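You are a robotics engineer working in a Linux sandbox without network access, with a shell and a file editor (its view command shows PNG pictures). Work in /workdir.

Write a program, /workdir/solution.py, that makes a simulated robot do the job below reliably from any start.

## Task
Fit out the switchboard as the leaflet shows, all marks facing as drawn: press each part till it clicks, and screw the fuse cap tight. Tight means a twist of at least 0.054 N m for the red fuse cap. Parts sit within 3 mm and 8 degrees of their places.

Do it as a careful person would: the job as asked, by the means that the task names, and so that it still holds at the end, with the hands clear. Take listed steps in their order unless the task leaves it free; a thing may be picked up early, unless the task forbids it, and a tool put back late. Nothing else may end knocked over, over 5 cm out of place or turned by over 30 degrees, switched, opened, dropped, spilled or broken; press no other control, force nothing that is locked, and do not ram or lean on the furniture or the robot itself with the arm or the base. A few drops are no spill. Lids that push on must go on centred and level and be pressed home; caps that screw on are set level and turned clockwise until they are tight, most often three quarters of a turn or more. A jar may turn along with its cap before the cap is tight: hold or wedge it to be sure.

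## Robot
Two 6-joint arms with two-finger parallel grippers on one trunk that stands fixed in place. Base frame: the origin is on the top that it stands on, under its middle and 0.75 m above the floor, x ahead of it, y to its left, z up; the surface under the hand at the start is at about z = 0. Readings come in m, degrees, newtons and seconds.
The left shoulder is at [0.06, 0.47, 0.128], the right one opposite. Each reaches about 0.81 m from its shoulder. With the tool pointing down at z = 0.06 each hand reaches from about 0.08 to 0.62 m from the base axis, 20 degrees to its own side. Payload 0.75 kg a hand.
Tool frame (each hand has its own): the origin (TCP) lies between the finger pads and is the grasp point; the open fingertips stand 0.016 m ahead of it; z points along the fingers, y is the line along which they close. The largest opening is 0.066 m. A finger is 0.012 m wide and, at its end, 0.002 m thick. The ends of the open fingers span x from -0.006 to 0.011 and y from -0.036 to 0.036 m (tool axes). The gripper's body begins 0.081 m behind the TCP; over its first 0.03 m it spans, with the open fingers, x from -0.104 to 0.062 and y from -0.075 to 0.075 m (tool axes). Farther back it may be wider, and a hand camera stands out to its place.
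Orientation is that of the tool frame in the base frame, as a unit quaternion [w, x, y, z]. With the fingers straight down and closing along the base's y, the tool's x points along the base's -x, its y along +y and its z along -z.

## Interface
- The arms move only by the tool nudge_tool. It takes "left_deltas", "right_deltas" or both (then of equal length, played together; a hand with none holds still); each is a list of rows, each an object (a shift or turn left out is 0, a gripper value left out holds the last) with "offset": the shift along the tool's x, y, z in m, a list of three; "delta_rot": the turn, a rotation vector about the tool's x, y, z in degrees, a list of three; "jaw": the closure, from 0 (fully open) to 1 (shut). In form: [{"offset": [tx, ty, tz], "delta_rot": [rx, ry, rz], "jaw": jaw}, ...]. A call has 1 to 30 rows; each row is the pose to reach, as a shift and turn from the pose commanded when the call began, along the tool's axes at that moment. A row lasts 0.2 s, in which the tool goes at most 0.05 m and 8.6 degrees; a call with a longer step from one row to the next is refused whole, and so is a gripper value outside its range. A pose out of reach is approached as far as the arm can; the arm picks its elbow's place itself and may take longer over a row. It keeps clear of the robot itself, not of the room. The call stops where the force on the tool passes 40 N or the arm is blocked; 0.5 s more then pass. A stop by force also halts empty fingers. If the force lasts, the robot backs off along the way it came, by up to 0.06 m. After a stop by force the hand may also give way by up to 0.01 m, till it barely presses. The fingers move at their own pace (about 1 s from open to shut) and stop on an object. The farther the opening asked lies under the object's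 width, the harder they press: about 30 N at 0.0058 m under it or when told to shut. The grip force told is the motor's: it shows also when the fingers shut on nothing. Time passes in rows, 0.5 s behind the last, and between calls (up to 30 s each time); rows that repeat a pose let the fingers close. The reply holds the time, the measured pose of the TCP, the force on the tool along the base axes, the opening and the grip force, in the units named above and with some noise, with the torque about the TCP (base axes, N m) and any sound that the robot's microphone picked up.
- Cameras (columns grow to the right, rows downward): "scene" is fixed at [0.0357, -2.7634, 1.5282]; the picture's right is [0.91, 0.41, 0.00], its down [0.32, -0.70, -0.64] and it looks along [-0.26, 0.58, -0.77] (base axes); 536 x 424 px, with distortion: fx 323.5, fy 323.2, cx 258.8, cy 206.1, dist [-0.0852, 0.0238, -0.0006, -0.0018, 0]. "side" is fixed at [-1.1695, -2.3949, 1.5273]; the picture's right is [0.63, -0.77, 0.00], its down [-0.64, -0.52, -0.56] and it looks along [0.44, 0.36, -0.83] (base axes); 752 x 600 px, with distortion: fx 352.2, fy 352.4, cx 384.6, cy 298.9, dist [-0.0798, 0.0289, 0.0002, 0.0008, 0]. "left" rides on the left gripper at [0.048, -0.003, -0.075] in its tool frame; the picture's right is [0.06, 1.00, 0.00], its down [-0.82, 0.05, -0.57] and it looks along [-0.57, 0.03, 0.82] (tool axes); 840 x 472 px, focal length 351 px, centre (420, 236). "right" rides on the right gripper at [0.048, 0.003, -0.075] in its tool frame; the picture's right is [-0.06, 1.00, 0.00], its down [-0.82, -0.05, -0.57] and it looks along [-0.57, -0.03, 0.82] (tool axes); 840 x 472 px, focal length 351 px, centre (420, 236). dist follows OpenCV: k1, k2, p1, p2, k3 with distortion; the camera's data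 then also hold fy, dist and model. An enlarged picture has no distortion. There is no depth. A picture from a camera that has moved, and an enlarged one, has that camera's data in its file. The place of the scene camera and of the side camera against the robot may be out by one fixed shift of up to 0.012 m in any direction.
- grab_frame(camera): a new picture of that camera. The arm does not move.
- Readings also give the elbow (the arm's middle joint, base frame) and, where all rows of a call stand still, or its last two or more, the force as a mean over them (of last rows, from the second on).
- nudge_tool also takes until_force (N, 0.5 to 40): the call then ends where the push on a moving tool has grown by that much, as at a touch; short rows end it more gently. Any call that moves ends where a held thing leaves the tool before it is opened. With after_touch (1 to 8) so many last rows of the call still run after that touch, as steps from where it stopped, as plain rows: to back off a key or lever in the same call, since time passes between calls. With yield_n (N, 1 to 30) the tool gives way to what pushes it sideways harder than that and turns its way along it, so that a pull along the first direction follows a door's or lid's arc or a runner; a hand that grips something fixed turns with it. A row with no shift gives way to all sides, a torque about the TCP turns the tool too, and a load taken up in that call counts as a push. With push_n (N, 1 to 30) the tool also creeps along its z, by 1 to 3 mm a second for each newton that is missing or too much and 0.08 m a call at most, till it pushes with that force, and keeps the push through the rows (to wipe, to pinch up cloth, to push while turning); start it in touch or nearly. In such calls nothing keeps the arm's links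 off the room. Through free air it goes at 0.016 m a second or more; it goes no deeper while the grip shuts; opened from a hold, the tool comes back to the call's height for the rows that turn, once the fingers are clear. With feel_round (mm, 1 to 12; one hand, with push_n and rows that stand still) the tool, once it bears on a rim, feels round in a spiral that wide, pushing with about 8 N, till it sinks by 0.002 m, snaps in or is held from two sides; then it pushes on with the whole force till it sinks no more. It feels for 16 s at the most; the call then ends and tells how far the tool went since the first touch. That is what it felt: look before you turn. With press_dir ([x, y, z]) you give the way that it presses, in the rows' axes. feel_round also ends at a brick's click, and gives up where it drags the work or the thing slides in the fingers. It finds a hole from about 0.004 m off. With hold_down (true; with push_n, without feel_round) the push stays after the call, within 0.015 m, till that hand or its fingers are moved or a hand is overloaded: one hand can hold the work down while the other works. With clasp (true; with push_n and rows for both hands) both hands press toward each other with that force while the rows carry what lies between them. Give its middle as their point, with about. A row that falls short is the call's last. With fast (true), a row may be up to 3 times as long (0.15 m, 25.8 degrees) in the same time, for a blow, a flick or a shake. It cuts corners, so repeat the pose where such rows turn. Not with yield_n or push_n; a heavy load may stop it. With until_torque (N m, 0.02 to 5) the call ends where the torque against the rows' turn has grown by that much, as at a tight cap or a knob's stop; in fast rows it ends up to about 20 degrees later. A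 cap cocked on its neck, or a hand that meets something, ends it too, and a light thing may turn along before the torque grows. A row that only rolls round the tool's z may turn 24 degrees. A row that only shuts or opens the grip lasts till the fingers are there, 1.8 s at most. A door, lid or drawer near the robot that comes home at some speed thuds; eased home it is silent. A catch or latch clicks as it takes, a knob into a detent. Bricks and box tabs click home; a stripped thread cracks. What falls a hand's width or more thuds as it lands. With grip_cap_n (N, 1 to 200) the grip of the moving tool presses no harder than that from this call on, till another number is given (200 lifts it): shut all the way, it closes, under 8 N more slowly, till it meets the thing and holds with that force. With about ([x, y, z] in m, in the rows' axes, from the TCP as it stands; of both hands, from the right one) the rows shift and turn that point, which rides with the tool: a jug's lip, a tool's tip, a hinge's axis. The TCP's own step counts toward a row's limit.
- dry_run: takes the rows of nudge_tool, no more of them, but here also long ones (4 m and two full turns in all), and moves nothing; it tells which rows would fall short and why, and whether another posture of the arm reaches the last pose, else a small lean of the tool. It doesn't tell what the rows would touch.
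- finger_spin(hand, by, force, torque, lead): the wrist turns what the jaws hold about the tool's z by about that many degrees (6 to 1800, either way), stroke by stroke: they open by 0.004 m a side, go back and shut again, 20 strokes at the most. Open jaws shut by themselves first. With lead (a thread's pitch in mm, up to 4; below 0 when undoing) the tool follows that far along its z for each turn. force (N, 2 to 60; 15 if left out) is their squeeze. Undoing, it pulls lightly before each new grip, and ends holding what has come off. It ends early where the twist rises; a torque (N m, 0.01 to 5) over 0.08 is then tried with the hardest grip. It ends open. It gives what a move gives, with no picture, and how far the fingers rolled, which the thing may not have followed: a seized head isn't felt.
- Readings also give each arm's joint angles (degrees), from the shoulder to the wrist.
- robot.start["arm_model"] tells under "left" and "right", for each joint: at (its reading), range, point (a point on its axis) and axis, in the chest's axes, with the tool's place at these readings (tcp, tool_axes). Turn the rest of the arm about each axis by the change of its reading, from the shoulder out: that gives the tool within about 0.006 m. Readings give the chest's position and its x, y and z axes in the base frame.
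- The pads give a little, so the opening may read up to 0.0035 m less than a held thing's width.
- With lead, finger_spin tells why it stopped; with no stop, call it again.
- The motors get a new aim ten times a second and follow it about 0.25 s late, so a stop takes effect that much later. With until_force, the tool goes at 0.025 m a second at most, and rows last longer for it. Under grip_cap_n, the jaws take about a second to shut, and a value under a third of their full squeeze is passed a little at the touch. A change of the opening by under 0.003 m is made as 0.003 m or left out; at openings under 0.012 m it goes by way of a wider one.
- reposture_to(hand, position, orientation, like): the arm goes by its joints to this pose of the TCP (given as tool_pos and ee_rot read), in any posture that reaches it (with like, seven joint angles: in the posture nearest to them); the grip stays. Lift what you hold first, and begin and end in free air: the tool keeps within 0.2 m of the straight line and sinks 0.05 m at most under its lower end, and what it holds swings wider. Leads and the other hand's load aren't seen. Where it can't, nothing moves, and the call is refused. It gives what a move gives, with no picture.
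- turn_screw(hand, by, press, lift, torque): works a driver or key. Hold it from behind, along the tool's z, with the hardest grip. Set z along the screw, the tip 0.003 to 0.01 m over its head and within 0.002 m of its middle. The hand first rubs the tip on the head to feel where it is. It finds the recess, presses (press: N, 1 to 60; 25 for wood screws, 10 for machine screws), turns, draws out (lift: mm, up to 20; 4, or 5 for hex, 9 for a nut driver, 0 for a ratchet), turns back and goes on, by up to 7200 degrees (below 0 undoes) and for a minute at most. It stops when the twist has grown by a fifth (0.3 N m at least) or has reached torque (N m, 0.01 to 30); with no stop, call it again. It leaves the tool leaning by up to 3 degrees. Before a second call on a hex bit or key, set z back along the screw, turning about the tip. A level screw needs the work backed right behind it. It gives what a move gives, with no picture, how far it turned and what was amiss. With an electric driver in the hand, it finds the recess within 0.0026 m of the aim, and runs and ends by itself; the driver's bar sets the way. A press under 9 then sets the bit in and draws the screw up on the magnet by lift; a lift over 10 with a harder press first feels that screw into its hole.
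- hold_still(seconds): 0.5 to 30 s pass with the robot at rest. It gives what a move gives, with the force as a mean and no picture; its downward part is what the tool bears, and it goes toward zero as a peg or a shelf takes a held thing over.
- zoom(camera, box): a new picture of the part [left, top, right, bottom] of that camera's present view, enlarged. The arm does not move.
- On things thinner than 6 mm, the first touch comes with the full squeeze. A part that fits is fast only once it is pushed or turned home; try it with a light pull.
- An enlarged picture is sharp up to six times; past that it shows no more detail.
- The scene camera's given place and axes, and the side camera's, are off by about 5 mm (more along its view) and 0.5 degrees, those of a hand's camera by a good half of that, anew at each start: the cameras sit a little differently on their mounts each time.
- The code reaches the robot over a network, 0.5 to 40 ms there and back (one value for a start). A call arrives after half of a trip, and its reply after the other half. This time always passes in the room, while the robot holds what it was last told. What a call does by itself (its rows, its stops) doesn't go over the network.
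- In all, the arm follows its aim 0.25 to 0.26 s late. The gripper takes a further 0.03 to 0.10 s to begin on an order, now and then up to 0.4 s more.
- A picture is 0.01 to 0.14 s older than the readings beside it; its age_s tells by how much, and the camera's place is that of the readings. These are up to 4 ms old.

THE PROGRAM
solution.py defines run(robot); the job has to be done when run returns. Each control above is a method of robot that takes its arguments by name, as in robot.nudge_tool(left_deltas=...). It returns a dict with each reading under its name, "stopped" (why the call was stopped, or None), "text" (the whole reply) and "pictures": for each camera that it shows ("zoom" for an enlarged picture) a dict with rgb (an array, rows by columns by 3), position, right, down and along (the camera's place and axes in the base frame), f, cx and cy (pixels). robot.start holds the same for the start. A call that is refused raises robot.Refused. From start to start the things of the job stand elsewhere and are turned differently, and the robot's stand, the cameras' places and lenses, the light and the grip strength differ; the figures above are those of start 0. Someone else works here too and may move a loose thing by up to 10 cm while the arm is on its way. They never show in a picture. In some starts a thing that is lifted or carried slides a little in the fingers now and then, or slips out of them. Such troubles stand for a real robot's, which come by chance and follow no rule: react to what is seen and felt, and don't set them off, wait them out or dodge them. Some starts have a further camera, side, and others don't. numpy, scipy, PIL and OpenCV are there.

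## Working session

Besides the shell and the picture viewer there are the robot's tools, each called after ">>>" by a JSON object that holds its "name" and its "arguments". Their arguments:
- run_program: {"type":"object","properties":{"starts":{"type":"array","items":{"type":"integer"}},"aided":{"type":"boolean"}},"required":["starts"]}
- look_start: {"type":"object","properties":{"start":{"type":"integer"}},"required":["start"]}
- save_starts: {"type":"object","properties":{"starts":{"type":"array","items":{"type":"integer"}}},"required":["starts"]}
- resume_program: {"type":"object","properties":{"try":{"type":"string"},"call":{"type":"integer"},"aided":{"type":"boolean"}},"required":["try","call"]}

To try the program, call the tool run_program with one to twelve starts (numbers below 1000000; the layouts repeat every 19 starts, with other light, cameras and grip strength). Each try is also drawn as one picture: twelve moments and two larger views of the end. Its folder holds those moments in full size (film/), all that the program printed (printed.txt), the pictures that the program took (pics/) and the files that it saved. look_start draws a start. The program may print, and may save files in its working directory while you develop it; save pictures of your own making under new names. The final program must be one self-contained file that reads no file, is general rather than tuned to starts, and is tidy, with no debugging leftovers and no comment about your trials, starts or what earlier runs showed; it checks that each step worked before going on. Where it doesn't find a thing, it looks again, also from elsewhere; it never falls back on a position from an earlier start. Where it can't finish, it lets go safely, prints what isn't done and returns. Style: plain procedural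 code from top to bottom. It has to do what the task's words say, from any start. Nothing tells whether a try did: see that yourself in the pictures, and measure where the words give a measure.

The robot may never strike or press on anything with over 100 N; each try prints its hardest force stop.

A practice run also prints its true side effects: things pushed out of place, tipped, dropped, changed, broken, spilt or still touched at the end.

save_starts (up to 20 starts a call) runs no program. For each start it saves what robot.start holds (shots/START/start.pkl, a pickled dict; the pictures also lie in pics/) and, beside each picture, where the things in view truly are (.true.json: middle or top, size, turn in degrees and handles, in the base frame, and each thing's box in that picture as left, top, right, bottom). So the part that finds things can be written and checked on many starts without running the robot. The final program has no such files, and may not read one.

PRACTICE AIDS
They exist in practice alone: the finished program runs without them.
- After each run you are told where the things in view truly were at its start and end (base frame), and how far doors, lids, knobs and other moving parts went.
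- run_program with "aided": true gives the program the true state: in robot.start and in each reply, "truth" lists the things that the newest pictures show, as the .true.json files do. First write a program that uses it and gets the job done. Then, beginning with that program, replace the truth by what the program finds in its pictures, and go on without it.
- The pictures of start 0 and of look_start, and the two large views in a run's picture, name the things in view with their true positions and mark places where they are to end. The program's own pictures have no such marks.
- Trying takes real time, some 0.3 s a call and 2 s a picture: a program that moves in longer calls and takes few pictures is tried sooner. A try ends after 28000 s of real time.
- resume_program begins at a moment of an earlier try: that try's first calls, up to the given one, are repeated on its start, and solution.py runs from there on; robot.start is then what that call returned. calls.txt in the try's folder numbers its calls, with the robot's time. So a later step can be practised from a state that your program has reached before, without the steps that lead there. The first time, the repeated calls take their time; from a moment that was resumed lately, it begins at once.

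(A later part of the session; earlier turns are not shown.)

```bash
cd /workdir && cat src/4* src/5*
```

```text
# ---------------------------------------------------------------- pictures

FINGER = np.array([  # height along the tool, span in x, inner and outer face
    [16.5, -2, 8.3, 0, 1.5], [0, -10, 11.5, 1.5, 8], [-16, -17, 14.5, 2.7, 17], [-34, -24.5, 18, 4, 25.5],
    [-47, -33, 27, 4.5, 29], [-58, -33, 27, 4.5, 30]])


def project(view, points):
    """Pixels of points given in the camera's frame."""
    return points[..., :2] / np.maximum(points[..., 2:], 1.0) * view.focal + view.centre


def pixels_of(view, points):
    return project(view, apply(inverse(view.pose), points))


def point_at(view, uv, z):
    """Where the line of sight of a pixel meets the height z."""
    ray = view.pose[:3, :3] @ np.r_[(uv - view.centre) / view.focal, 1]
    return view.pose[:3, 3] + ray * (z - view.pose[2, 3]) / ray[2]


def sample(image, uv):
    flat = uv.astype(np.float32).reshape(len(uv), -1, 2)
    values = cv2.remap(image, flat, None, cv2.INTER_LINEAR, borderMode=cv2.BORDER_REPLICATE)
    return values.reshape(uv.shape[:-1] + image.shape[2:])


def is_free(view, uv):
    """Which pixels lie in the picture and are not covered by a finger."""
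    inside = ((uv > 3) & (uv < np.array(view.free.shape[::-1]) - 4)).all(-1)
    u, v = np.moveaxis(np.where(inside[..., None], uv, 0).astype(int), -1, 0)
    return inside & (view.free[v, u] > 0)


def make_view(arm, picture):
    image = np.float32(np.minimum(picture["rgb"] * arm.balance, 255 * arm.balance.min()))
    view = Record(image=cv2.GaussianBlur(image, (0, 0), 0.7), free=np.ones(image.shape[:2], np.uint8),
                  focal=picture["f"], centre=np.array([picture["cx"], picture["cy"]]) - 0.5,
                  pose=tool_pose(arm) @ arm.mount)
    for side in (-1, 1):
        corners = [[x, side * (arm.width / 2 + y), z + 1] for z, x0, x1, y0, y1 in FINGER
                   for x in (x0 - 1, x1 + 1) for y in (y0 - 1.5, y1 + 2.5)]
        outline = project(view, apply(inverse(arm.mount), np.array(corners)))
        cv2.fillConvexPoly(view.free, cv2.convexHull(outline.astype(np.int32)), 0)
    return view


def photograph(arm, point=None, span=None):
    """A picture of the hand camera: all of it, or an enlargement that spans so many mm round a point.

    The wrist may have crept since the last readings; the camera's axes tell how far."""
    if span:
        seen = apply(inverse(tool_pose(arm) @ arm.mount), point[None])[0]
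        half = arm.size / 2 * np.clip(span * arm.focal / seen[2] / arm.size[1], 1 / 6, 0.95)
        middle = np.clip(project(arm, seen), half, arm.size - half)
        frame = np.r_[middle - half, middle + half].astype(int).tolist()
        picture = job.robot.zoom(camera=arm.name, box=frame)["pictures"]["zoom"]
    else:
        picture = job.robot.grab_frame(camera=arm.name)["pictures"][arm.name]
    arm.creeps.append(difference(inverse(arm.reading) @ camera_pose(picture), arm.nominal_mount)[3:])
    creep = np.r_[0, 0, 0, arm.creeps[-1] - np.median(arm.creeps, 0)]
    arm.q = solve_links(arm, arm.reading @ moved(shift(z=-HAND), creep) @ shift(z=HAND), FULL_REACH)
    return make_view(arm, picture)


# ---------------------------------------------------------------- fitting shapes to edges

def ray_spans(hull, start, ray, shrink=0.0):
    """Where rays enter and leave a convex solid, in ray lengths."""
    height = start @ hull[:, :3].T - hull[:, 3] + shrink
    rate = ray @ hull[:, :3].T + 1e-12
    t = -height / rate
    return np.where(rate < 0, t, -1e9).max(-1), np.where(rate > 0, t, 1e9).min(-1)


def visible_edges(shape, eye):
    """Edge points of a shape that an eye in the shape's frame sees, and their directions."""
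    sight = unit(eye - shape.points)
    a, b = (sight * shape.normal1).sum(1), (sight * shape.normal2).sum(1)
    i = np.flatnonzero(np.where(shape.smooth, a * b < 0, np.maximum(a, b) > 0.02))
    for solid in shape.solids:
        enter, leave = ray_spans(solid.hull, shape.points[i], eye - shape.points[i], 0.2)
        i = i[np.maximum(enter, 0) >= np.minimum(leave, 1)]
    corner = shape.normal1[i] + shape.normal2[i]
    outward = unit(np.cross(shape.along[i], sight[i]))
    outward *= np.sign((outward * corner).sum(1))[:, None]
    rounded = np.where((a * b < 0)[i, None], outward, unit(corner)) - corner
    return shape.points[i] + shape.fillet[i, None] * rounded, shape.along[i]


def edge_pixels(view, shape, T):
    """Visible edge points with their pixels and the unit normals of the edges in the picture."""
    C = inverse(view.pose) @ T
    points, along = visible_edges(shape, inverse(C)[:3, 3])
    uv = project(view, apply(C, points))
    tangent = unit(project(view, apply(C, points + 0.1 * along)) - uv)
    return points, uv, tangent[:, ::-1] * [-1, 1]


def find_edges(view, shape, T, reach):
    """The four strongest steps in the picture across each expected edge point."""
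    points, uv, normal = edge_pixels(view, shape, T)
    keep = is_free(view, uv)
    if keep.sum() < 12:
        return None
    points, uv, normal = points[keep], uv[keep], normal[keep]
    across = np.arange(-int(reach) - 2, int(reach) + 3)
    line = uv[:, None] + across[:, None] * normal[:, None]
    profile = sum(sample(view.image, line + k * normal[:, None, ::-1] * [1, -1]) for k in (-1.5, 0, 1.5)) / 3
    slope = np.sqrt(((profile[:, 2:] - profile[:, :-2]) ** 2).mean(2))
    left, middle, right = slope[:, :-2], slope[:, 1:-1], slope[:, 2:]
    peak = np.where((middle >= left) & (middle > right), middle, 0)
    best = np.argsort(-peak, 1)[:, :4]
    place = across[2:-2] + 0.5 * (left - right) / np.minimum(left - 2 * middle + right, -1e-6)
    contrast = np.take_along_axis(peak / (profile[:, 2:-2].mean(2) + 25), best, 1)
    return Record(points=points, uv=uv, normal=normal, place=np.take_along_axis(place, best, 1),
                  weight=contrast ** 2 / (contrast ** 2 + 0.06 ** 2))


def match_edges(view, edges, T, spread):
    """Distance of each edge point to its best step, its weight, and how it changes with the pose."""
    world = apply(T, edges.points)
    seen = apply(inverse(view.pose), world)
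    miss = edges.place - ((project(view, seen) - edges.uv) * edges.normal).sum(1)[:, None]
    weight = edges.weight / (1 + (miss / spread) ** 2) ** 2
    best = np.arange(len(miss)), weight.argmax(1)
    slope = np.c_[edges.normal, -(edges.normal * seen[:, :2]).sum(1) / seen[:, 2]]
    slope = slope * view.focal / seen[:, 2:] @ view.pose[:3, :3].T
    return miss[best], weight[best], np.c_[slope, np.radians(np.cross(world - T[:3, 3], slope))]


def fit(views, shape, T, reaches=(8, 4, 2.5), doubt=(20,) * 6):
    """Pulls a pose onto the edges of the pictures. Gives the pose, the share of edges found, and its certainty."""
    guess, prior = T, np.diag(1 / np.square(doubt))
    for reach in reaches:
        found = [(view, find_edges(view, shape, T, 1.5 * reach)) for view in views]
        found = [(view, edges) for view, edges in found if edges]
        if not found:
            return guess, 0.0, prior
        for spread in reach * np.array([1, 0.7, 0.5, 0.5]):
            miss, weight, slope = map(np.concatenate, zip(*[match_edges(v, e, T, spread) for v, e in found]))
            weighted = slope.T * weight / spread ** 2
            certainty = weighted @ slope + prior
            T = moved(T, np.linalg.solve(certainty, weighted @ miss - prior @ difference(T, guess)))
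    return T, weight.mean(), certainty


def reduced(view, scale, middle, half):
    """A smaller copy of the part of a picture round a pixel, with its edge strength in twelve directions."""
    size = (2 * np.multiply(half, scale)).astype(int).tolist()
    warp = np.c_[np.eye(2) * scale, (half - middle) * scale]
    image = cv2.warpAffine(cv2.GaussianBlur(view.image, (0, 0), 0.45 / scale), warp, size,
                           borderMode=cv2.BORDER_REPLICATE)
    free = cv2.warpAffine(view.free, warp, size, flags=cv2.INTER_NEAREST)
    level = np.log(image + 25)
    gx, gy = cv2.Sobel(level, cv2.CV_32F, 1, 0) / 4, cv2.Sobel(level, cv2.CV_32F, 0, 1) / 4
    xx, xy, yy = (gx * gx).mean(2), (gx * gy).mean(2), (gy * gy).mean(2)
    strength, twice = (xx + yy) / (xx + yy + 0.06 ** 2) * free, np.arctan2(2 * xy, xx - yy)
    maps = np.array([cv2.GaussianBlur(strength * np.maximum(np.cos(twice - k * np.pi / 6), 0) ** 3, (0, 0), 0.8)
                     for k in range(12)])
    return Record(image=image, free=free, pose=view.pose, focal=view.focal * scale, centre=warp @ np.r_[view.centre, 1],
                  strength=strength, edges=(maps - maps.mean(0)) * free, gains=None)


def render(view, shape, T):
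    """Rows, columns and paints of the pixels that a shape covers; its solids are stacked along z."""
    C = inverse(view.pose) @ T
    eye_height = inverse(C)[2, 3]
    canvas = np.zeros(view.free.shape, np.uint8)
    for solid in sorted(shape.solids, key=lambda s: -abs(s.level - eye_height)):
        outline = np.clip(16 * project(view, apply(C, solid.corners)), -1e5, 1e5).astype(np.int32)
        cv2.fillConvexPoly(canvas, cv2.convexHull(outline), 1 + list(PAINTS).index(solid.paint), shift=4)
    v, u = np.nonzero(canvas)
    return v, u, canvas[v, u] - 1


def slide(view, shape, poses, reach):
    """Slides each pose over a reduced picture. Gives the poses at their best places, best first."""
    r = int(reach)
    maps = view.edges if view.gains is None else np.concatenate([view.edges, view.gains * 6])
    windows = np.lib.stride_tricks.sliding_window_view(np.pad(maps, ((0, 0), (2 * r, 2 * r), (2 * r, 2 * r))),
                                                       (2 * r + 1, 2 * r + 1), (1, 2))
    results = []
    for T in poses:
        _, uv, normal = edge_pixels(view, shape, T)
        direction = np.round(np.arctan2(normal[:, 1], normal[:, 0]) * 12 / np.pi).astype(int) % 12
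        at = np.round(uv).astype(int) + r
        ok = ((at >= 0) & (at < windows.shape[2:0:-1])).all(1)
        total = windows[direction[ok], at[ok, 1], at[ok, 0]].sum(0)
        if view.gains is not None:
            v, u, paint = render(view, shape, T)
            some = (v % 4 == 0) & (u % 4 == 0)
            total += windows[12 + paint[some], v[some] + r, u[some] + r].sum(0)
        step = np.array(np.unravel_index(total.argmax(), total.shape))[::-1] - r
        middle = apply(T, shape.middle[None])[0]
        target = point_at(view, pixels_of(view, middle[None])[0] + step, middle[2])
        results.append((total.max(), shift(*target - middle) @ T))
    return [T for _, T in sorted(results, key=lambda result: -result[0])]


# ---------------------------------------------------------------- keeping clear

def box(x, y, z, pose=np.eye(4)):
    """An obstacle from its spans along the axes of a pose."""
    low, high = np.array([x, y, z], float).T
    T, half = pose @ shift(*(low + high) / 2), (high - low) / 2
    return Record(to_box=inverse(T), half=half, middle=T[:3, 3], extent=abs(T[:3, :3]) @ half)


TABLE = box((-900, 900), (-900, 900), (-100, 0))
BOARD = box((-130, 180), (-440, 440), (-20, BOARD_TOP))
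BOARD_FACE = box((-126, 176), (-436, 436), (BOARD_TOP - 0.1, BOARD_TOP))
CASE_BOX = box((-80, 80), (-118, 118), (0, CASE_TOP))
CLEATS = [box((-30, 30), (-133, 133), (0, 28)), box((-94, 94), (45, 95), (0, 28)), box((-94, 94), (-95, -45), (0, 28))]
LEAFLET = box((0, 200), (-250, 245), (-5, 305), shift(x=188) @ rot(Y, 26))
FIXTURES = [TABLE, BOARD, CASE_BOX, LEAFLET] + CLEATS


def hand_points(width):
    """Points on the hand in the tool's frame, each with the room it wants beyond itself."""
    points = []
    for z in (16.5, 12, 7, 1, -6, -14, -24, -35, -47, -60, -72):
        x0, x1, y0, y1 = (np.interp(-z, -FINGER[:, 0], column) for column in FINGER[:, 1:].T)
        points += [[x, side * (width / 2 + y), z, max(0, (7 - z) * 0.07)]
                   for x in (x0, (x0 + x1) / 2, x1) for y in (y0, y1) for side in (-1, 1)]
    points += [[x, y, z, 8] for x in (-25, 18) for y in range(-75, 76, 15) for z in (-77, -98)]
    points += [[x, y, z, 9] for x, z in ((-38, -88), (44, -75), (59, -80), (-116, -120), (-106, -98), (-94, -96),
                                         (-75, -106), (-78, -138)) for y in (-18, 0, 18)]
    points += [[0, 0, z, 52] for z in (-140, -170, -200)]
    return np.array(points, float)


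def distance_to(obstacles, points, room=0.0, far=40.0):
    """Least signed distance of each set of points to the obstacles, up to far."""
    flat = points.reshape(-1, 3)
    room = np.broadcast_to(room, points.shape[:-1]).ravel()
    least = np.full(len(flat), far)
    for b in obstacles:
        near = np.flatnonzero(flat[:, 2] - room < b.middle[2] + b.extent[2] + far)
        near = near[(abs(flat[near, :2] - b.middle[:2]) < b.extent[:2] + far + room[near, None]).all(1)]
        out = abs(apply(b.to_box, flat[near])) - b.half
        gap = length(np.maximum(out, 0)) + np.minimum(out.max(1), 0) - room[near]
        least[near] = np.minimum(least[near], gap)
    return least.reshape(points.shape[:-1]).min(-1)


def boxes_of(part):
    """The larger solids of a part as obstacles."""
    return [box(*np.c_[s.corners.min(0), s.corners.max(0)], part.pose)
            for s in KINDS[part.name].shape.solids if s.z1 - s.z0 > 1]


def obstacles(but=None):
    """Fixtures, the wall, the robot's own mast and stands, and all parts that are not in a hand."""
    base = job.arms[0].base
    stands = [box((-900, 900), (735, 900), (-10, 900), base), box((-55, 55), (-55, 55), (-10, 120), base),
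              box((-22, 22), (-22, 22), (0, 700), base @ shift(z=90) @ rot(Y, -14))]
    for arm in job.arms:
        for turn in (0, 45):
            foot = arm.base @ shift(*arm.shoulder[:2]) @ rot(Z, turn)
            stands += [box((-104, 104), (-44, 44), (-10, 22), foot), box((-44, 44), (-104, 104), (-10, 22), foot),
                       box((-58, 58), (-58, 58), (-10, 150), foot)]
    lying = [part for part in job.parts if all(part is not arm.held for arm in job.arms)]
    supports = job.supports + [b for part in lying for b in support_of(part)]
    return FIXTURES + stands + supports + [b for part in lying if part is not but for b in boxes_of(part)]


def clearance(arm, q, width, things, far=40.0):
    """Room round hand and forearm at each of the joint angles."""
    upper, fore, _, tool = links(arm, q + arm.offset)
    hand = hand_points(width)
    forearm = apply(arm.base @ fore, np.outer([100, 150, 200, 250, 300], UP))
    upper_arm = box((-45, 45), (-45, 45), (0, UPPER_ARM))
    return np.min([distance_to(things, apply(arm.base @ tool, hand[:, :3]), hand[:, 3], far),
                   distance_to([upper_arm], apply(inverse(upper) @ tool, hand[:, :3]), hand[:, 3], far),
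                   distance_to(things, forearm, 45, far)], 0)


# ---------------------------------------------------------------- moving

HOME = np.array([0, -25, 95, 0, 95, 0.0])


def is_home(arm):
    return abs(arm.q - HOME).max() < 10


def holds(arm):
    return arm.held is not None and arm.width > arm.grip / 2


def arch(arm, q, width):
    """A path by the joints that rises high enough over everything."""
    things, s = obstacles(), np.linspace(0, 1, 31)[:, None]
    straight = arm.q + (q - arm.q) * s
    best = None
    for lift, fold in ((0, 0), (6, 0), (12, 6), (20, 5), (20, 20), (32, 15), (32, 35), (45, 45)):
        path = straight + np.sin(np.pi * s) ** 0.7 * [0, -lift, fold, 0, 0, 0] if lift else straight
        room = clearance(arm, path, width, things)
        if arm.held:
            load = apply(tool_pose(arm, path) @ arm.in_hand, KINDS[arm.held.name].shape.corners)
            room = np.minimum(room, distance_to(things, load))
        wanted = np.minimum(25, np.minimum(room[0] + 60 * s[:, 0], room[-1] + 60 * s[::-1, 0]) - 3)
        lack = (wanted - room).max() + 100 * (not in_range(path[1:-1]).all() and lift > 0)
        if best is None or lack < best[0]:
            best = lack, path
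        if lack <= 0:
            break
    return best[1]


def travel(arm, q, width=None):
    """Goes to joint angles, after parking the other arm if it may be in the way. Tells whether it got there."""
    if np.isnan(q).any():
        return False
    for other in job.arms:
        if other is not arm and arm.side * q[0] < -1 and not is_home(other):
            travel(other, HOME)
    for attempt in range(3):
        ran = follow(arm, arch(arm, q, max(arm.width, width or 0)), width=width)
        if arm.held and not holds(arm):
            return False
        if ran and abs(arm.q - q).max() < 4:
            return True
        note("   !! travel fell short", arm.q - q)
        arm.command, met_something = None, "force" in job.stop
        move_straight(arm, shift(z=30) @ tool_pose(arm))
        if met_something:
            break
    return False


def move_straight(arm, T, speed=80.0, width=None):
    start = tool_pose(arm)
    path = joints_for(arm, np.array([moved(start, difference(T, start) * s) for s in np.linspace(0, 1, 12)]))
    if np.isnan(path).any() or abs(np.diff(path, axis=0)).max() > 40:
        return False
    return follow(arm, path, speed, width)


def settle(arm, T, tolerance=0.7):
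    """Nudges the joints over their friction until the tool stands at a pose."""
    goal = joints_for(arm, T)
    if np.isnan(goal).any() or arm.command is None or length(difference(T, tool_pose(arm))) > 10:
        return
    aim = goal - sag(arm, goal)
    for attempt in range(7):
        miss = difference(T @ GRIP_POINT, tool_pose(arm) @ GRIP_POINT)
        if length(miss[:3] * [1, 1, 0.5]) < tolerance and length(miss[3:]) < 1.5 or arm.force[2] > 7:
            break
        lack = goal - arm.q
        aim = aim + 0.3 * lack
        push = aim + FRICTION * np.tanh(lack / 0.12)
        if not send(arm, np.array([push, push, aim])):
            break


def view_joints(arm, point, distance, tilts=(0, 15, 30), room=20):
    """Postures from which the camera sees a point between the fingers, and their lines of sight."""
    heading, tilt, spin = grid(np.arange(0, 360, 45), tilts, np.arange(0, 360, 30))
    line = rot(Y, -20)[:3, 2]
    T = shift(*point) @ rot(Z, heading) @ rot(Y, tilt) @ rot(Z, spin - heading) @ DOWN
    T = T @ shift(*-(arm.mount[:3, 3] + distance * line))
    q = joints_for(arm, T)
    ok = in_range(q) & (abs(q[:, 3]) < 100)
    ok[ok] = clearance(arm, q[ok], OPEN, obstacles()) > room
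    return q[ok], T[ok, :3, :3] @ line


def effort(arm, q):
    """Roughly the seconds it takes to get to the joint angles."""
    turn = abs(q - arm.q)
    other = any(o is not arm and not is_home(o) for o in job.arms)
    return np.maximum(turn.max(-1), turn[..., 3:].sum(-1) * 0.7) / 36 + 3 * other


# ---------------------------------------------------------------- calibration

CALIBRATION_DOUBT = np.array([4, 3, 3, 4, 4, 4, 40, 80, 8, 0.5, 0.5, 3, 3, 3, 0.3, 0.3, 0.3])
CASE_GREY = np.array([146, 150, 154])
CASE_STRIP = np.transpose(grid(np.arange(-14.0, 15, 4), np.arange(-95.0, 96, 5), [0]))


def solve_calibration(arm):
    """Fits the arm's errors to its sights of the case. Drops the oldest or worst while they contradict each other."""
    while arm.sights:
        q, seen, weights = map(np.array, zip(*arm.sights))

        def misfit(p):
            set_calibration(arm, p)
            miss = difference(tool_pose(arm, q) @ arm.mount @ seen, CASE)
            return np.r_[(weights @ miss[..., None]).ravel(), p / CALIBRATION_DOUBT]

        p = least_squares(misfit, np.zeros(17), x_scale=CALIBRATION_DOUBT).x
        worst = abs(misfit(p)[:-17]).reshape(-1, 6).max(1)
        if worst.max() < 8 and abs(p / CALIBRATION_DOUBT).max() < 4:
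            return
        note("   !! sight dropped", worst, p)
        del arm.sights[worst.argmax() if len(worst) > 3 else 0]
    set_calibration(arm, np.zeros(17))


def find_case(view, reach):
    """The case within about reach mm of where it should be. Its slots look alike, so each is tried for each."""
    turn, rise, y = grid([-12, -6, 0, 6, 12], [-20, 0, 20], np.linspace(-reach, reach, 3))
    half = np.array(view.free.shape[::-1]) / 2
    guesses = slide(reduced(view, 0.25, half, half), CASE_SHAPE, CASE @ shift(y=y, z=rise) @ rot(Z, turn), 20)[:3]
    for count in (4, 1, 0):
        best = max((fit([view], CASE_SHAPE, T, (12, 8, 4, 2.5)) for T in guesses), key=lambda f: f[1])
        guesses = best[0] @ shift(y=22.6 * np.arange(-count, count + 1))
    return best


def calibrate(arm):
    """Pictures of the case from well spread postures give the arm's errors, its place and its camera's colour cast."""
    visited, greys = [], []
    for attempt in range(24):
        known = len(arm.sights)
        if known >= 9:
            gains = CASE_GREY / np.median(greys, 0)
            arm.balance = gains / gains.mean()
            return True
        point = CASE[:3, 3] + [0, 30 * arm.side + (not known) * 50 * (0, 1, -1)[attempt % 3], 0]
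        q, line = view_joints(arm, point, 270 if known < 2 else 210, (0, 20, 40), 38 if known < 3 else 25)
        slant = angle_between(line, -UP)
        if known:
            novelty = np.min([length((q - v) * [2, 2, 2, 1.5, 1.5, 0.6]) for v in visited], 0)
            cost = 12 * effort(arm, q) - np.minimum(novelty, 25 + 25 * known) + 1000 * (slant > 40)
        else:
            cost = slant + 0.2 * abs(q[:, 5]) + 0.2 * abs(q[:, 3])
        visited.append(q[cost.argmin()])
        travel(arm, visited[-1], OPEN)
        view = photograph(arm)
        T, share, certainty = find_case(view, 70 if known < 3 else 20)
        note("sight", difference(T, CASE), share, view=view, shape=CASE_SHAPE, T=T)
        if share > 0.6:
            spread = 4 * np.linalg.inv(certainty) + np.diag([0.2, 0.2, 0.2, 0.08, 0.08, 0.08]) ** 2
            arm.sights.append((arm.q, inverse(view.pose) @ T, np.linalg.cholesky(np.linalg.inv(spread)).T))
            solve_calibration(arm)
            uv = pixels_of(view, apply(T, CASE_STRIP))
            greys += list(sample(view.image, uv)[is_free(view, uv)])
    return False
```

```bash
cd /workdir && cat src/6*
```

```text
# ---------------------------------------------------------------- recognising parts

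def likeness(colours, paint):
    """How well colours fit a paint, from 0 to 1. Glare washes the glossy paints out toward white."""
    a, b, width, dim, bright = PAINTS[paint]
    chroma, level = -np.diff(np.log(colours + 8), axis=-1), colours.mean(-1)

    def nearness(start, end, spread):
        way, span = chroma - start, np.subtract(end, start)
        off = way - np.clip(way @ span / (span @ span), 0, 1)[..., None] * span
        return np.exp(-0.5 * (off ** 2).sum(-1) / spread ** 2)

    shade = np.maximum(0, np.maximum(dim - level, level - bright)) / 40
    match = nearness(a, b, width) * (0.15 + 0.85 * np.exp(-0.5 * shade ** 2))
    if paint in GLOSSY:
        pale = np.multiply(a, 0.2) + [0.02, 0.04]
        match = np.maximum(match, 0.5 * nearness(pale, a, 0.04) * np.clip((colours.max(-1) - 170) / 50, 0, 1))
    return match


def crosses(b, eye, rays, grow=0.0):
    """Which rays from the eye meet an obstacle that is grown by so much."""
    hull = np.c_[np.vstack([np.eye(3), -np.eye(3)]), np.tile(b.half + grow, 2)]
    enter, leave = ray_spans(hull, apply(b.to_box, eye[None])[0], rays @ b.to_box[:3, :3].T)
    return np.maximum(enter, 0) < leave


def pixel_rays(view):
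    u, v = np.meshgrid(*map(np.arange, view.free.shape[::-1]))
    return np.dstack([(np.dstack([u, v]) - view.centre) / view.focal, np.ones(u.shape)]) @ view.pose[:3, :3].T


def bare_likeness(view):
    """How well the pixels fit the bare table or board, or the case as far as it is built."""
    eye, rays = view.pose[:3, 3], pixel_rays(view)
    grey = ~crosses(BOARD, eye, rays, -2) | crosses(CASE_BOX, eye, rays, 2)
    wood = crosses(BOARD, eye, rays, 3)
    match = np.maximum(likeness(view.image, "wood") * wood, likeness(view.image, "table") * grey)
    v, u, paints = render(view, job.built, job.case)
    for paint in np.unique(paints):
        pixels = v[paints == paint], u[paints == paint]
        match[pixels] = likeness(view.image[pixels], list(PAINTS)[paint])
    return match


def built_edges(view, spot):
    """Where the case and what is fitted show their own edges, which a loose part on top would hide."""
    spread = max(1.2, 0.8 * scale_at(view, job.case[:3, 3]))
    edges, shown = find_edges(view, job.built, job.case, 2 * spread), np.zeros(spot.free.shape, np.float32)
    if edges:
        uv = pixels_of(spot, apply(job.case, edges.points))
        weight, inside = match_edges(view, edges, job.case, spread)[1], is_free(spot, uv)
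        np.add.at(shown, tuple(uv[inside].round().astype(int).T[::-1]), 4 * np.maximum(weight[inside] - 0.3, 0))
    return cv2.GaussianBlur(shown, (0, 0), 1.5)


def patch(view, point, radius, pixels_per_mm=1.3):
    """The picture round a point, with what each paint gains there over the bare background."""
    k = scale_at(view, point)
    spot = reduced(view, pixels_per_mm / k, pixels_of(view, point[None])[0], np.full(2, radius * k))
    bare = np.log(bare_likeness(spot) + 0.12)
    spot.gains = np.float32([(np.log(likeness(spot.image, paint) + 0.02) - bare) * spot.free / 17 for paint in PAINTS])
    return spot


def paint_evidence(spot, shape, T):
    v, u, paint = render(spot, shape, T)
    return spot.gains[paint, v, u].sum()


def scale_at(view, point):
    """Pixels per mm."""
    return view.focal / length(point - view.pose[:3, 3])


def edge_evidence(view, shape, T):
    """Edges found less edges missed, in mm, and the share found."""
    spread = max(1.2, 0.35 * scale_at(view, T[:3, 3]))
    edges = find_edges(view, shape, T, 2 * spread)
    if not edges:
        return 0.0, 0.0
    weight = match_edges(view, edges, T, spread)[1]
    return 1.5 * (weight - 0.3).sum(), weight.mean()


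def evidence_for(view, spot, shape, T):
    return paint_evidence(spot, shape, T) + edge_evidence(view, shape, T)[0]


def fit_part(view, shape, T, coarse=2.0, flat=False):
    """Fits a part that lies flat on something, or one that is free to tilt."""
    k = scale_at(view, T[:3, 3])
    reaches = [max(2.0, k * r) for r in (4, 2, 1, 0.5) if r <= coarse]
    return fit([view], shape, T, reaches, [5, 5, 0.2, 0.2, 0.2, 15] if flat else [5, 5, 2, 8, 8, 15])[0]


def ground_at(points):
    """Height of the fixed surface under points."""
    level = np.zeros(points.shape[:-1])
    for b in (BOARD, CASE_BOX):
        level[(abs(points[..., :2] - b.middle[:2]) < b.half[:2]).all(-1)] = b.middle[2] + b.half[2]
    return level


ANY_TURN = rot(Z, np.arange(0, 360, 15))
PATTERNS = [  # family, shape to search with, the paint that calls for it, its roll when it lies on its side
    ("narrow", make_shape(housing(NARROW, "white")), None, 84), ("wide", make_shape(housing(WIDE, "white")), None, 84),
    ("narrow", make_shape(housing(NARROW, "white") + [block(35, 17, 12, 14.2, "white", fillet=0.9)]), "red", 84),
    ("narrow", make_shape(housing(NARROW, "white") + [block(35, 17, 12, 14.2, "red", fillet=0.9)]), "red", 84),
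    ("narrow", KINDS["charging port"].shape, "blue", 84), ("narrow", KINDS["bell push"].shape, "green", 84),
    ("narrow", KINDS["lamp"].shape, "orange", 84), ("narrow", KINDS["fuse holder"].shape, "black", 90),
    ("knob", make_shape([disc(28, 0, 16, "blue", fillet=0.8)]), "blue", 90),
    ("cap", KINDS["fuse cap"].shape, "red", 90),
    ("link", KINDS["fuse link"].shape, None, 90), ("stand", KINDS["link in its stand"].shape, None, 0)]


def ways_to_lie(family, shape, side, eye, point):
    """Groups of poses on the line of sight to a point, each with whether the part then lies flat."""
    square, on_case = family in ("narrow", "wide"), bool(ground_at(point) == CASE_TOP)
    ring = point + np.c_[np.cos(np.arange(8) * np.pi / 4), np.sin(np.arange(8) * np.pi / 4), np.zeros(8)] * 22
    levels = np.unique(np.r_[ground_at(ring), CASE_TOP + np.array([8, 13] * on_case)])

    def poses(leans, level):
        yaw, pitch, roll = np.array([(yaw, pitch, roll) for pitch, roll in leans for yaw in range(0, 360, 10)
                                     if yaw < (360 if square and (pitch or roll % 180) else 180)
                                     and (square or roll or not yaw)]).T
        T = rot(Z, yaw) @ rot(Y, pitch) @ rot(X, roll) @ shift(*-shape.middle)
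        z = level - apply(T, shape.corners)[..., 2].min(-1)
        return shift(*(eye + np.outer((z - eye[2]) / (point[2] - eye[2]), point - eye)).T) @ T

    flat = [(0, side)] if family in ("link", "stand") else [(0, 0), (0, side)] + [(0, 180)] * square
    groups = [(poses([lean], level), True) for lean in flat for level in levels]
    if family == "link":
        groups += [(poses([(0, 78), (0, 102)], level), False) for level in levels[:-1]]
    elif square:
        groups.append((poses([(0, 42), (0, 65), (0, 105), (0, 125), (17, 88), (-17, 88), (75, 0)], levels[0]), False))
        groups += [(poses([(0, 0), (0, 18), (18, 0)], CASE_TOP - depth), False) for depth in (1, 8, 14) if on_case]
    elif family != "stand":
        groups.append((poses([(0, 33), (0, 62), (0, 118), (0, 147)], levels[0]), False))
        groups += [(poses([(0, 0), (0, 15), (0, 165)], CASE_TOP + rise), False) for rise in (8, 16) if on_case]
    return groups


def variants(family):
    """The parts of a family, each in the ways round that its outline can't tell apart."""
    turns = {"narrow": rot(Z, [0, 180]), "wide": rot(Z, [0, 90, 180, 270]),
             "knob": [*ANY_TURN, *shift(z=16) @ rot(X, 180) @ ANY_TURN]}.get(family, [np.eye(4)])
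    return [(name, turn) for name, kind in KINDS.items() if kind.family == family
            for turn in turns[:None if kind.marked else 1]]


def middle_of(part):
    return apply(part.pose, KINDS[part.name].shape.middle[None])[0]


def prejudice(known, name, T):
    """What earlier pictures of a part count against its being the named one at about a pose."""
    if not known:
        return 0.0
    alike = [doubt for other, turn, doubt in known.rivals
             if other == name and length(difference(known.pose @ turn, T)[3:]) < 40]
    return 0.7 * min(min(alike, default=known.doubts.get(name, 0.0)), 250)


def weigh(view, spot, known, family, T, flat, trials=3):
    """Fits the likeliest parts of a family at about a pose. Gives them, the best first."""
    options = []
    for name, turn in variants(family):
        prior = prejudice(known, name, T @ turn)
        evidence = evidence_for(view, spot, KINDS[name].shape, T @ turn) - prior
        options.append(Record(name=name, pose=T @ turn, flat=flat, prior=prior, evidence=evidence))
    options.sort(key=lambda o: -o.evidence)
    if family == "knob":
        options = [options[0], next(o for o in options if o.pose[:3, 2] @ options[0].pose[:3, 2] < 0)]
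    for option in options[:trials]:
        shape = KINDS[option.name].shape
        option.pose = fit_part(view, shape, option.pose, 1, flat)
        edges, option.share = edge_evidence(view, shape, option.pose)
        option.evidence = paint_evidence(spot, shape, option.pose) + edges - option.prior
    return sorted(options[:trials], key=lambda o: -o.evidence) + options[trials:]


def polish(view, spot, option):
    """A leaning part shows its tilt and distance only weakly, so its fit is tried again from other ones."""
    shape, best = KINDS[option.name].shape, (option.evidence, option.pose)
    for attempt in range(3):
        face = best[1] @ shift(z=12)
        sight = unit(face[:3, 3] - view.pose[:3, 3])
        guesses = [face @ rot(axis, tilt) for axis in (X, Y) for tilt in (-12, 12)] \
            + [shift(*sight * way) @ face for way in (-6, 6)]
        poses = [fit_part(view, shape, T @ shift(z=-12)) for T in guesses]
        best = max([best] + [(evidence_for(view, spot, shape, T) - option.prior, T) for T in poses], key=lambda f: f[0])
    return best[1]


def unlikeliness(shape, T, flat):
    """Counts against a pose in which a part would lean, hover, or stick in anything but a slot or its own seat."""
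    points = apply(T, shape.points)
    ground, gap = ground_at(points), distance_to([TABLE, BOARD, CASE_BOX], points)
    on_case = (ground == CASE_TOP).all() and T[2, 3] > CASE_TOP
    if on_case and length((T - job.case @ job.steps[0][1])[:2, 3]) < 3:
        gap = 0
    elif ground.max() == CASE_TOP:
        fitted = [b for part in job.parts if part.seat is not None for b in boxes_of(part)]
        gap = min(max(gap, 0) if on_case else gap, distance_to(fitted, points))
    return min(60, 2 * gap ** 2) + (0 if flat else 12 if on_case or np.ptp(ground) > 0 else 40)


def cap_way_round(view, T, known):
    """The cap's pose with z toward its closed end, which may glare but lacks the hole's sharp edge."""
    eye = apply(inverse(T), view.pose[:3, 3][None])[0]
    end = 24 * UP * (eye[2] > 12)
    if abs(unit(eye - end)[2]) > 0.18:
        rings = apply(T, end + ANY_TURN[:, :3, 0] * np.arange(3.5, 8.1, 0.25)[:, None, None])
        level = np.log(sample(view.image, pixels_of(view, rings)).mean(-1) + 5)
        closed = np.percentile(abs(level[4:] - level[:-4]).max(0), 70) < 0.13
        right = closed == (eye[2] > 12)
    else:
        right = not known or T[:3, 2] @ known.pose[:3, 2] > 0
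    return T if right else T @ shift(z=24) @ rot(X, 180)


def recognise(view, point, reach=14, known=None):
    """The part that best explains the picture near a point, or None. A known part narrows the search."""
    spot, guesses = patch(view, point, 34 + reach), []
    spot.gains -= built_edges(view, spot)

    def guess(family, shape, T, flat):
        T = fit_part(view, shape, T, 2, flat)
        return evidence_for(view, spot, shape, T) - unlikeliness(shape, T, flat), family, T, flat

    for family, shape, paint, side in PATTERNS:
        if known and family.replace("stand", "link") != KINDS[known.name].family:
            continue
        if not paint or (spot.gains[list(PAINTS).index(paint)] > 0.08).sum() >= 25:
            found = [guess(family, shape, T, flat)
                     for poses, flat in ways_to_lie(family, shape, side, view.pose[:3, 3], point)
                     for T in slide(spot, shape, poses, 1.3 * reach)[:2 if flat else 5]]
            guesses += sorted(found, key=lambda f: -f[0])[:2]
    guesses.sort(key=lambda g: -g[0])
    guesses = [g for g in guesses[:4] if g[0] > guesses[0][0] - 120]
    if known:
        guesses.append(guess(KINDS[known.name].family, KINDS[known.name].shape, known.pose, known.flat))
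    results = [weigh(view, spot, known, *g[1:]) for g in guesses]
    for leaning in sorted((r[0] for r in results if not r[0].flat), key=lambda o: -o.evidence)[:1]:
        results.append(weigh(view, spot, known, family_of(leaning), polish(view, spot, leaning), False))
    options = max(results, key=lambda r: r[0].evidence - unlikeliness(KINDS[r[0].name].shape, r[0].pose, r[0].flat))
    part = options[0]
    part.in_stand = part.name == "link in its stand"
    if part.in_stand:
        part.name = "fuse link"
    if part.name == "fuse cap":
        part.pose = cap_way_round(view, part.pose, known)
    part.rivals = [(o.name, inverse(part.pose) @ o.pose, max(0, part.evidence - o.evidence)) for o in options]
    part.doubts = {name: doubt for name, _, doubt in reversed(part.rivals)}
    least = 15 if part.name == "fuse link" or part.share > 0.6 else 45
    return part if part.evidence > least and part.share > 0.33 else None


# ---------------------------------------------------------------- searching the bench

AREA = np.stack(np.meshgrid(np.arange(-310.0, 290, 2), np.arange(-610.0, 520, 2), 20.0, indexing="ij"), -1)[:, :, 0]


def look_at(point, distance, span=None, sight=-UP):
    """A picture of a point by the hand that gets there most easily, as near to a line of sight as it can."""
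    options = []
    for arm in job.arms:
        q, line = view_joints(arm, point, distance, (0, 15, 30, 45))
        if len(q) and not arm.held:
            cost = effort(arm, q) + 0.15 * angle_between(line, sight) + (not span) * 6 * abs(tool_pose(arm, q)[:, 0, 1])
            options.append((cost.min() + 3 * (arm.side * (point[1] - arm.base[1, 3]) < -60), arm, q[cost.argmin()]))
    if not options:
        return None
    _, arm, q = min(options, key=lambda option: option[0])
    travel(arm, q, OPEN)
    return photograph(arm, point, span)


def clues(view):
    """Where a picture shows edges or colours that nothing known accounts for, and how far it can be trusted."""
    half = np.array(view.free.shape[::-1]) / 2
    small = reduced(view, 0.5, half, half)
    eye, rays = view.pose[:3, 3], pixel_rays(small)
    open_ground = small.free > 0
    for b in obstacles():
        if b is not TABLE and b is not BOARD:
            open_ground &= ~crosses(b, eye, rays, 4)
    rim = crosses(BOARD, eye, rays, 4) & ~crosses(BOARD_FACE, eye, rays)
    odd = cv2.erode(np.float32(bare_likeness(small) < 0.2), np.ones((3, 3)))
    clue = np.maximum(odd, np.clip((small.strength - 0.7) / 0.15, 0, 1) * ~rim)
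    uv = pixels_of(small, AREA)
    sight = eye - AREA
    trust = is_free(small, uv) * np.clip(unit(sight)[..., 2] - 0.6, 0, 1) * (length(sight) < 450)
    return sample(np.float32(clue * open_ground), uv) * trust, sample(np.float32(open_ground), uv) * trust


def clue_map(views):
    clue, trust = np.sum([clues(view) for view in views], 0)
    return cv2.morphologyEx(np.float32(clue / (trust + 0.03)), cv2.MORPH_CLOSE,
                            cv2.getStructuringElement(cv2.MORPH_ELLIPSE, (9, 9)))


def footprint(part, margin):
    """The cells of the area that a part covers."""
    corners = apply(part.pose, KINDS[part.name].shape.corners)[:, :2]
    cells = cv2.convexHull(((corners - AREA[0, 0, :2]) / 2)[:, ::-1].round().astype(np.int32))
    mask = cv2.fillConvexPoly(np.zeros(AREA.shape[:2], np.uint8), cells, 1)
    return cv2.polylines(mask, [cells], True, 1, int(margin)) > 0


def family_of(part):
    return KINDS[part.name].family


def loose_parts():
    return [part for part in job.parts if part.seat is None]


def parts_near(point, reach):
    """The loose parts within reach of a point, the nearest first."""
    gaps = [(length((middle_of(part) - point)[:2]), i, part) for i, part in enumerate(loose_parts())]
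    return [part for gap, _, part in sorted(gaps) if gap < reach]


def forget(parts):
    job.parts = [part for part in job.parts if all(part is not other for other in parts)]


def support_of(part):
    """What a part rests on, as obstacles: the cover's blocks or the link's stand."""
    if part.name == "cover" and 20 < part.pose[2, 3] < 32 and angle_between(part.pose[:3, 2], UP) < 3:
        return [box((-88, 88), (-118, 118), (-26, 0), part.pose)]
    return [box((-9, 9), (-9, 9), (-16, -4), part.pose)] if part.in_stand else []


def convincing(part, slack):
    least = {"wide": 0.65, "narrow": 0.55, "knob": 0.37}
    return part is not None and part.share > least.get(family_of(part), 0.45) - slack


def add_part(part):
    """Enters a part that was seen in place of any that was thought to lie there, unless that one was far clearer."""
    rivals = [other for other in loose_parts() if length(middle_of(other) - middle_of(part)) < 14
              and "cover" not in (part.name, other.name)]
    if all(other.share < part.share + 0.15 for other in rivals):
        forget(rivals)
        part.seat = None
        job.parts.append(part)


COVER_LEANS = [(24, np.eye(4)), (70, np.eye(4))] + [(40, rot(X, lean)) for lean in (-14, 14)] \
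    + [(40, rot(Y, lean)) for lean in (-32, -16, 16, 32)]


def locate_cover(views, known=None):
    """The cover where the pictures show it best, or None. It may lie level, also on the case, or lean."""
    shape = KINDS["cover"].shape
    spots = [patch(view, point_at(view, view.centre, 30), 280, 0.3) for view in views]

    def evidence(T):
        return sum(evidence_for(view, spot, shape, T) for view, spot in zip(views, spots))

    guesses = [known.pose] if known else []
    for view, spot in zip(views, spots):
        spot.gains *= ~crosses(LEAFLET, view.pose[:3, 3], pixel_rays(spot))
        for z, lean in COVER_LEANS:
            poses = shift(*point_at(view, view.centre, z)) @ rot(Z, np.arange(0, 180, 6)) @ lean
            guesses.append(fit([view], shape, slide(spot, shape, poses, 45)[0], (24, 16, 8, 4))[0])
    guesses = sorted(guesses, key=evidence)[-3:]
    for attempt in range(2):
        T, share, _ = max((fit(views, shape, T, (12, 8, 4, 2.5)) for T in guesses), key=lambda f: evidence(f[0]))
        guesses = [T, *T @ shift([0, 0, 18, -18], [27, -27, 0, 0]), *T @ rot(X, [-8, 8]), *T @ rot(Y, [-10, 10])]
    if evidence(T) < 60 or distance_to([LEAFLET], T[None, :3, 3]) < 0:
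        return None
    return Record(name="cover", pose=T, in_stand=False, doubts={"cover": 0}, share=share, evidence=evidence(T))


def search(points, slack):
    """Looks over the bench at some points, then closely at every spot that is not accounted for.

    Each search looks from a new side. The more slack, the fainter the clues and fits that count."""
    aside = rot(Z, 137 * job.searches)[:3, 0] * (job.searches > 0)
    job.searches += 1
    views = [view for view in (look_at(point + 30 * aside, 260) for point in points) if view]
    if not views:
        return
    cover = None if any(part.name == "cover" for part in job.parts) else locate_cover(views)
    if convincing(cover, slack):
        add_part(cover)
        note("found cover", cover.pose[:3, 3], cover.share)
    clue, last = clue_map(views), points[-1]
    for part in loose_parts():
        clue[footprint(part, 7)] = 0
    for attempt in range(40):
        heat = cv2.GaussianBlur(clue, (0, 0), 5)
        peaks = AREA[(heat >= cv2.dilate(heat, np.ones((11, 11)))) & (heat > max(0.15, 0.3 - slack / 2))]
        if not len(peaks):
            break
        last = peaks[length(peaks - last).argmin()]
        view = look_at(last, 160, 100, 0.3 * aside - UP)
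        part = view and recognise(view, last, 18)
        note_seen("found" if convincing(part, slack) else "clue", last, view, part)
        if convincing(part, slack):
            add_part(part)
            clue[footprint(part, 9) | (length(AREA - last) < 8)] = 0
        else:
            clue[length(AREA - last) < 22] = 0


def search_bench(slack):
    """With much slack, the search also goes back between the arms, where a part may have rolled."""
    rows = enumerate((-480, -240, 0, 240))
    points = [(x, y) for k, y in rows for x in (-150, -30, 90, 200)[::(-1) ** k]]
    points += [(-250, y) for y in (120, -170) if slack > 0.1]
    search([np.r_[point, 20.0] for point in points], slack)


def search_case(name, near, slack):
    """Looks for a part on top of the case, outward from a point. With slack, or at a hint of it, from a slant."""
    over_seat = job.case @ shift(z=2) @ job.steps[0][1] @ rot(Y, 90 * (name == "fuse link"))
    known = Record(name=name, pose=over_seat, flat=False, rivals=[],
                   doubts={other: 100 * (other != name) for other in KINDS})
    points = np.transpose(grid(np.arange(-60.0, 61, 30), np.arange(-96.0, 97, 32), [CASE_TOP + 16]))
    for point in points[np.argsort(length(points - near))]:
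        for look in range(5):
            aside = rot(Z, 137 * job.searches + 90 * look)[:3, 0] * (look > 0 or slack > 0.06)
            view = look_at(point, 160, 110, 0.5 * aside - UP)
            seen = view and recognise(view, point, 18, known)
            note_seen("on case", point, view, seen)
            if not seen or seen.evidence < 35 and name != "fuse link":
                break
            if convincing(seen, slack) and seen.name == name:
                add_part(seen)
                return
            point = np.r_[middle_of(seen)[:2], point[2]]


def search_near(part, slack):
    """Forgets a part and its neighbours and looks there anew: on the bench and, if need be, on the case."""
    point, kin = middle_of(part), [family_of(other) for other in job.parts].count(family_of(part))
    note("search near", point)
    forget(parts_near(point, 45))
    search([np.r_[point[:2] + 60 * rot(Z, turn)[:2, 0], 20] for turn in (0, 120, 240)], slack + 0.05)
    if [family_of(other) for other in job.parts].count(family_of(part)) < kin and part.name != "cover" \
            and point[2] > CASE_TOP - 8 and distance_to([CASE_BOX], point[None] * [1, 1, 0]) < 30:
        search_case(part.name, point, slack)
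```

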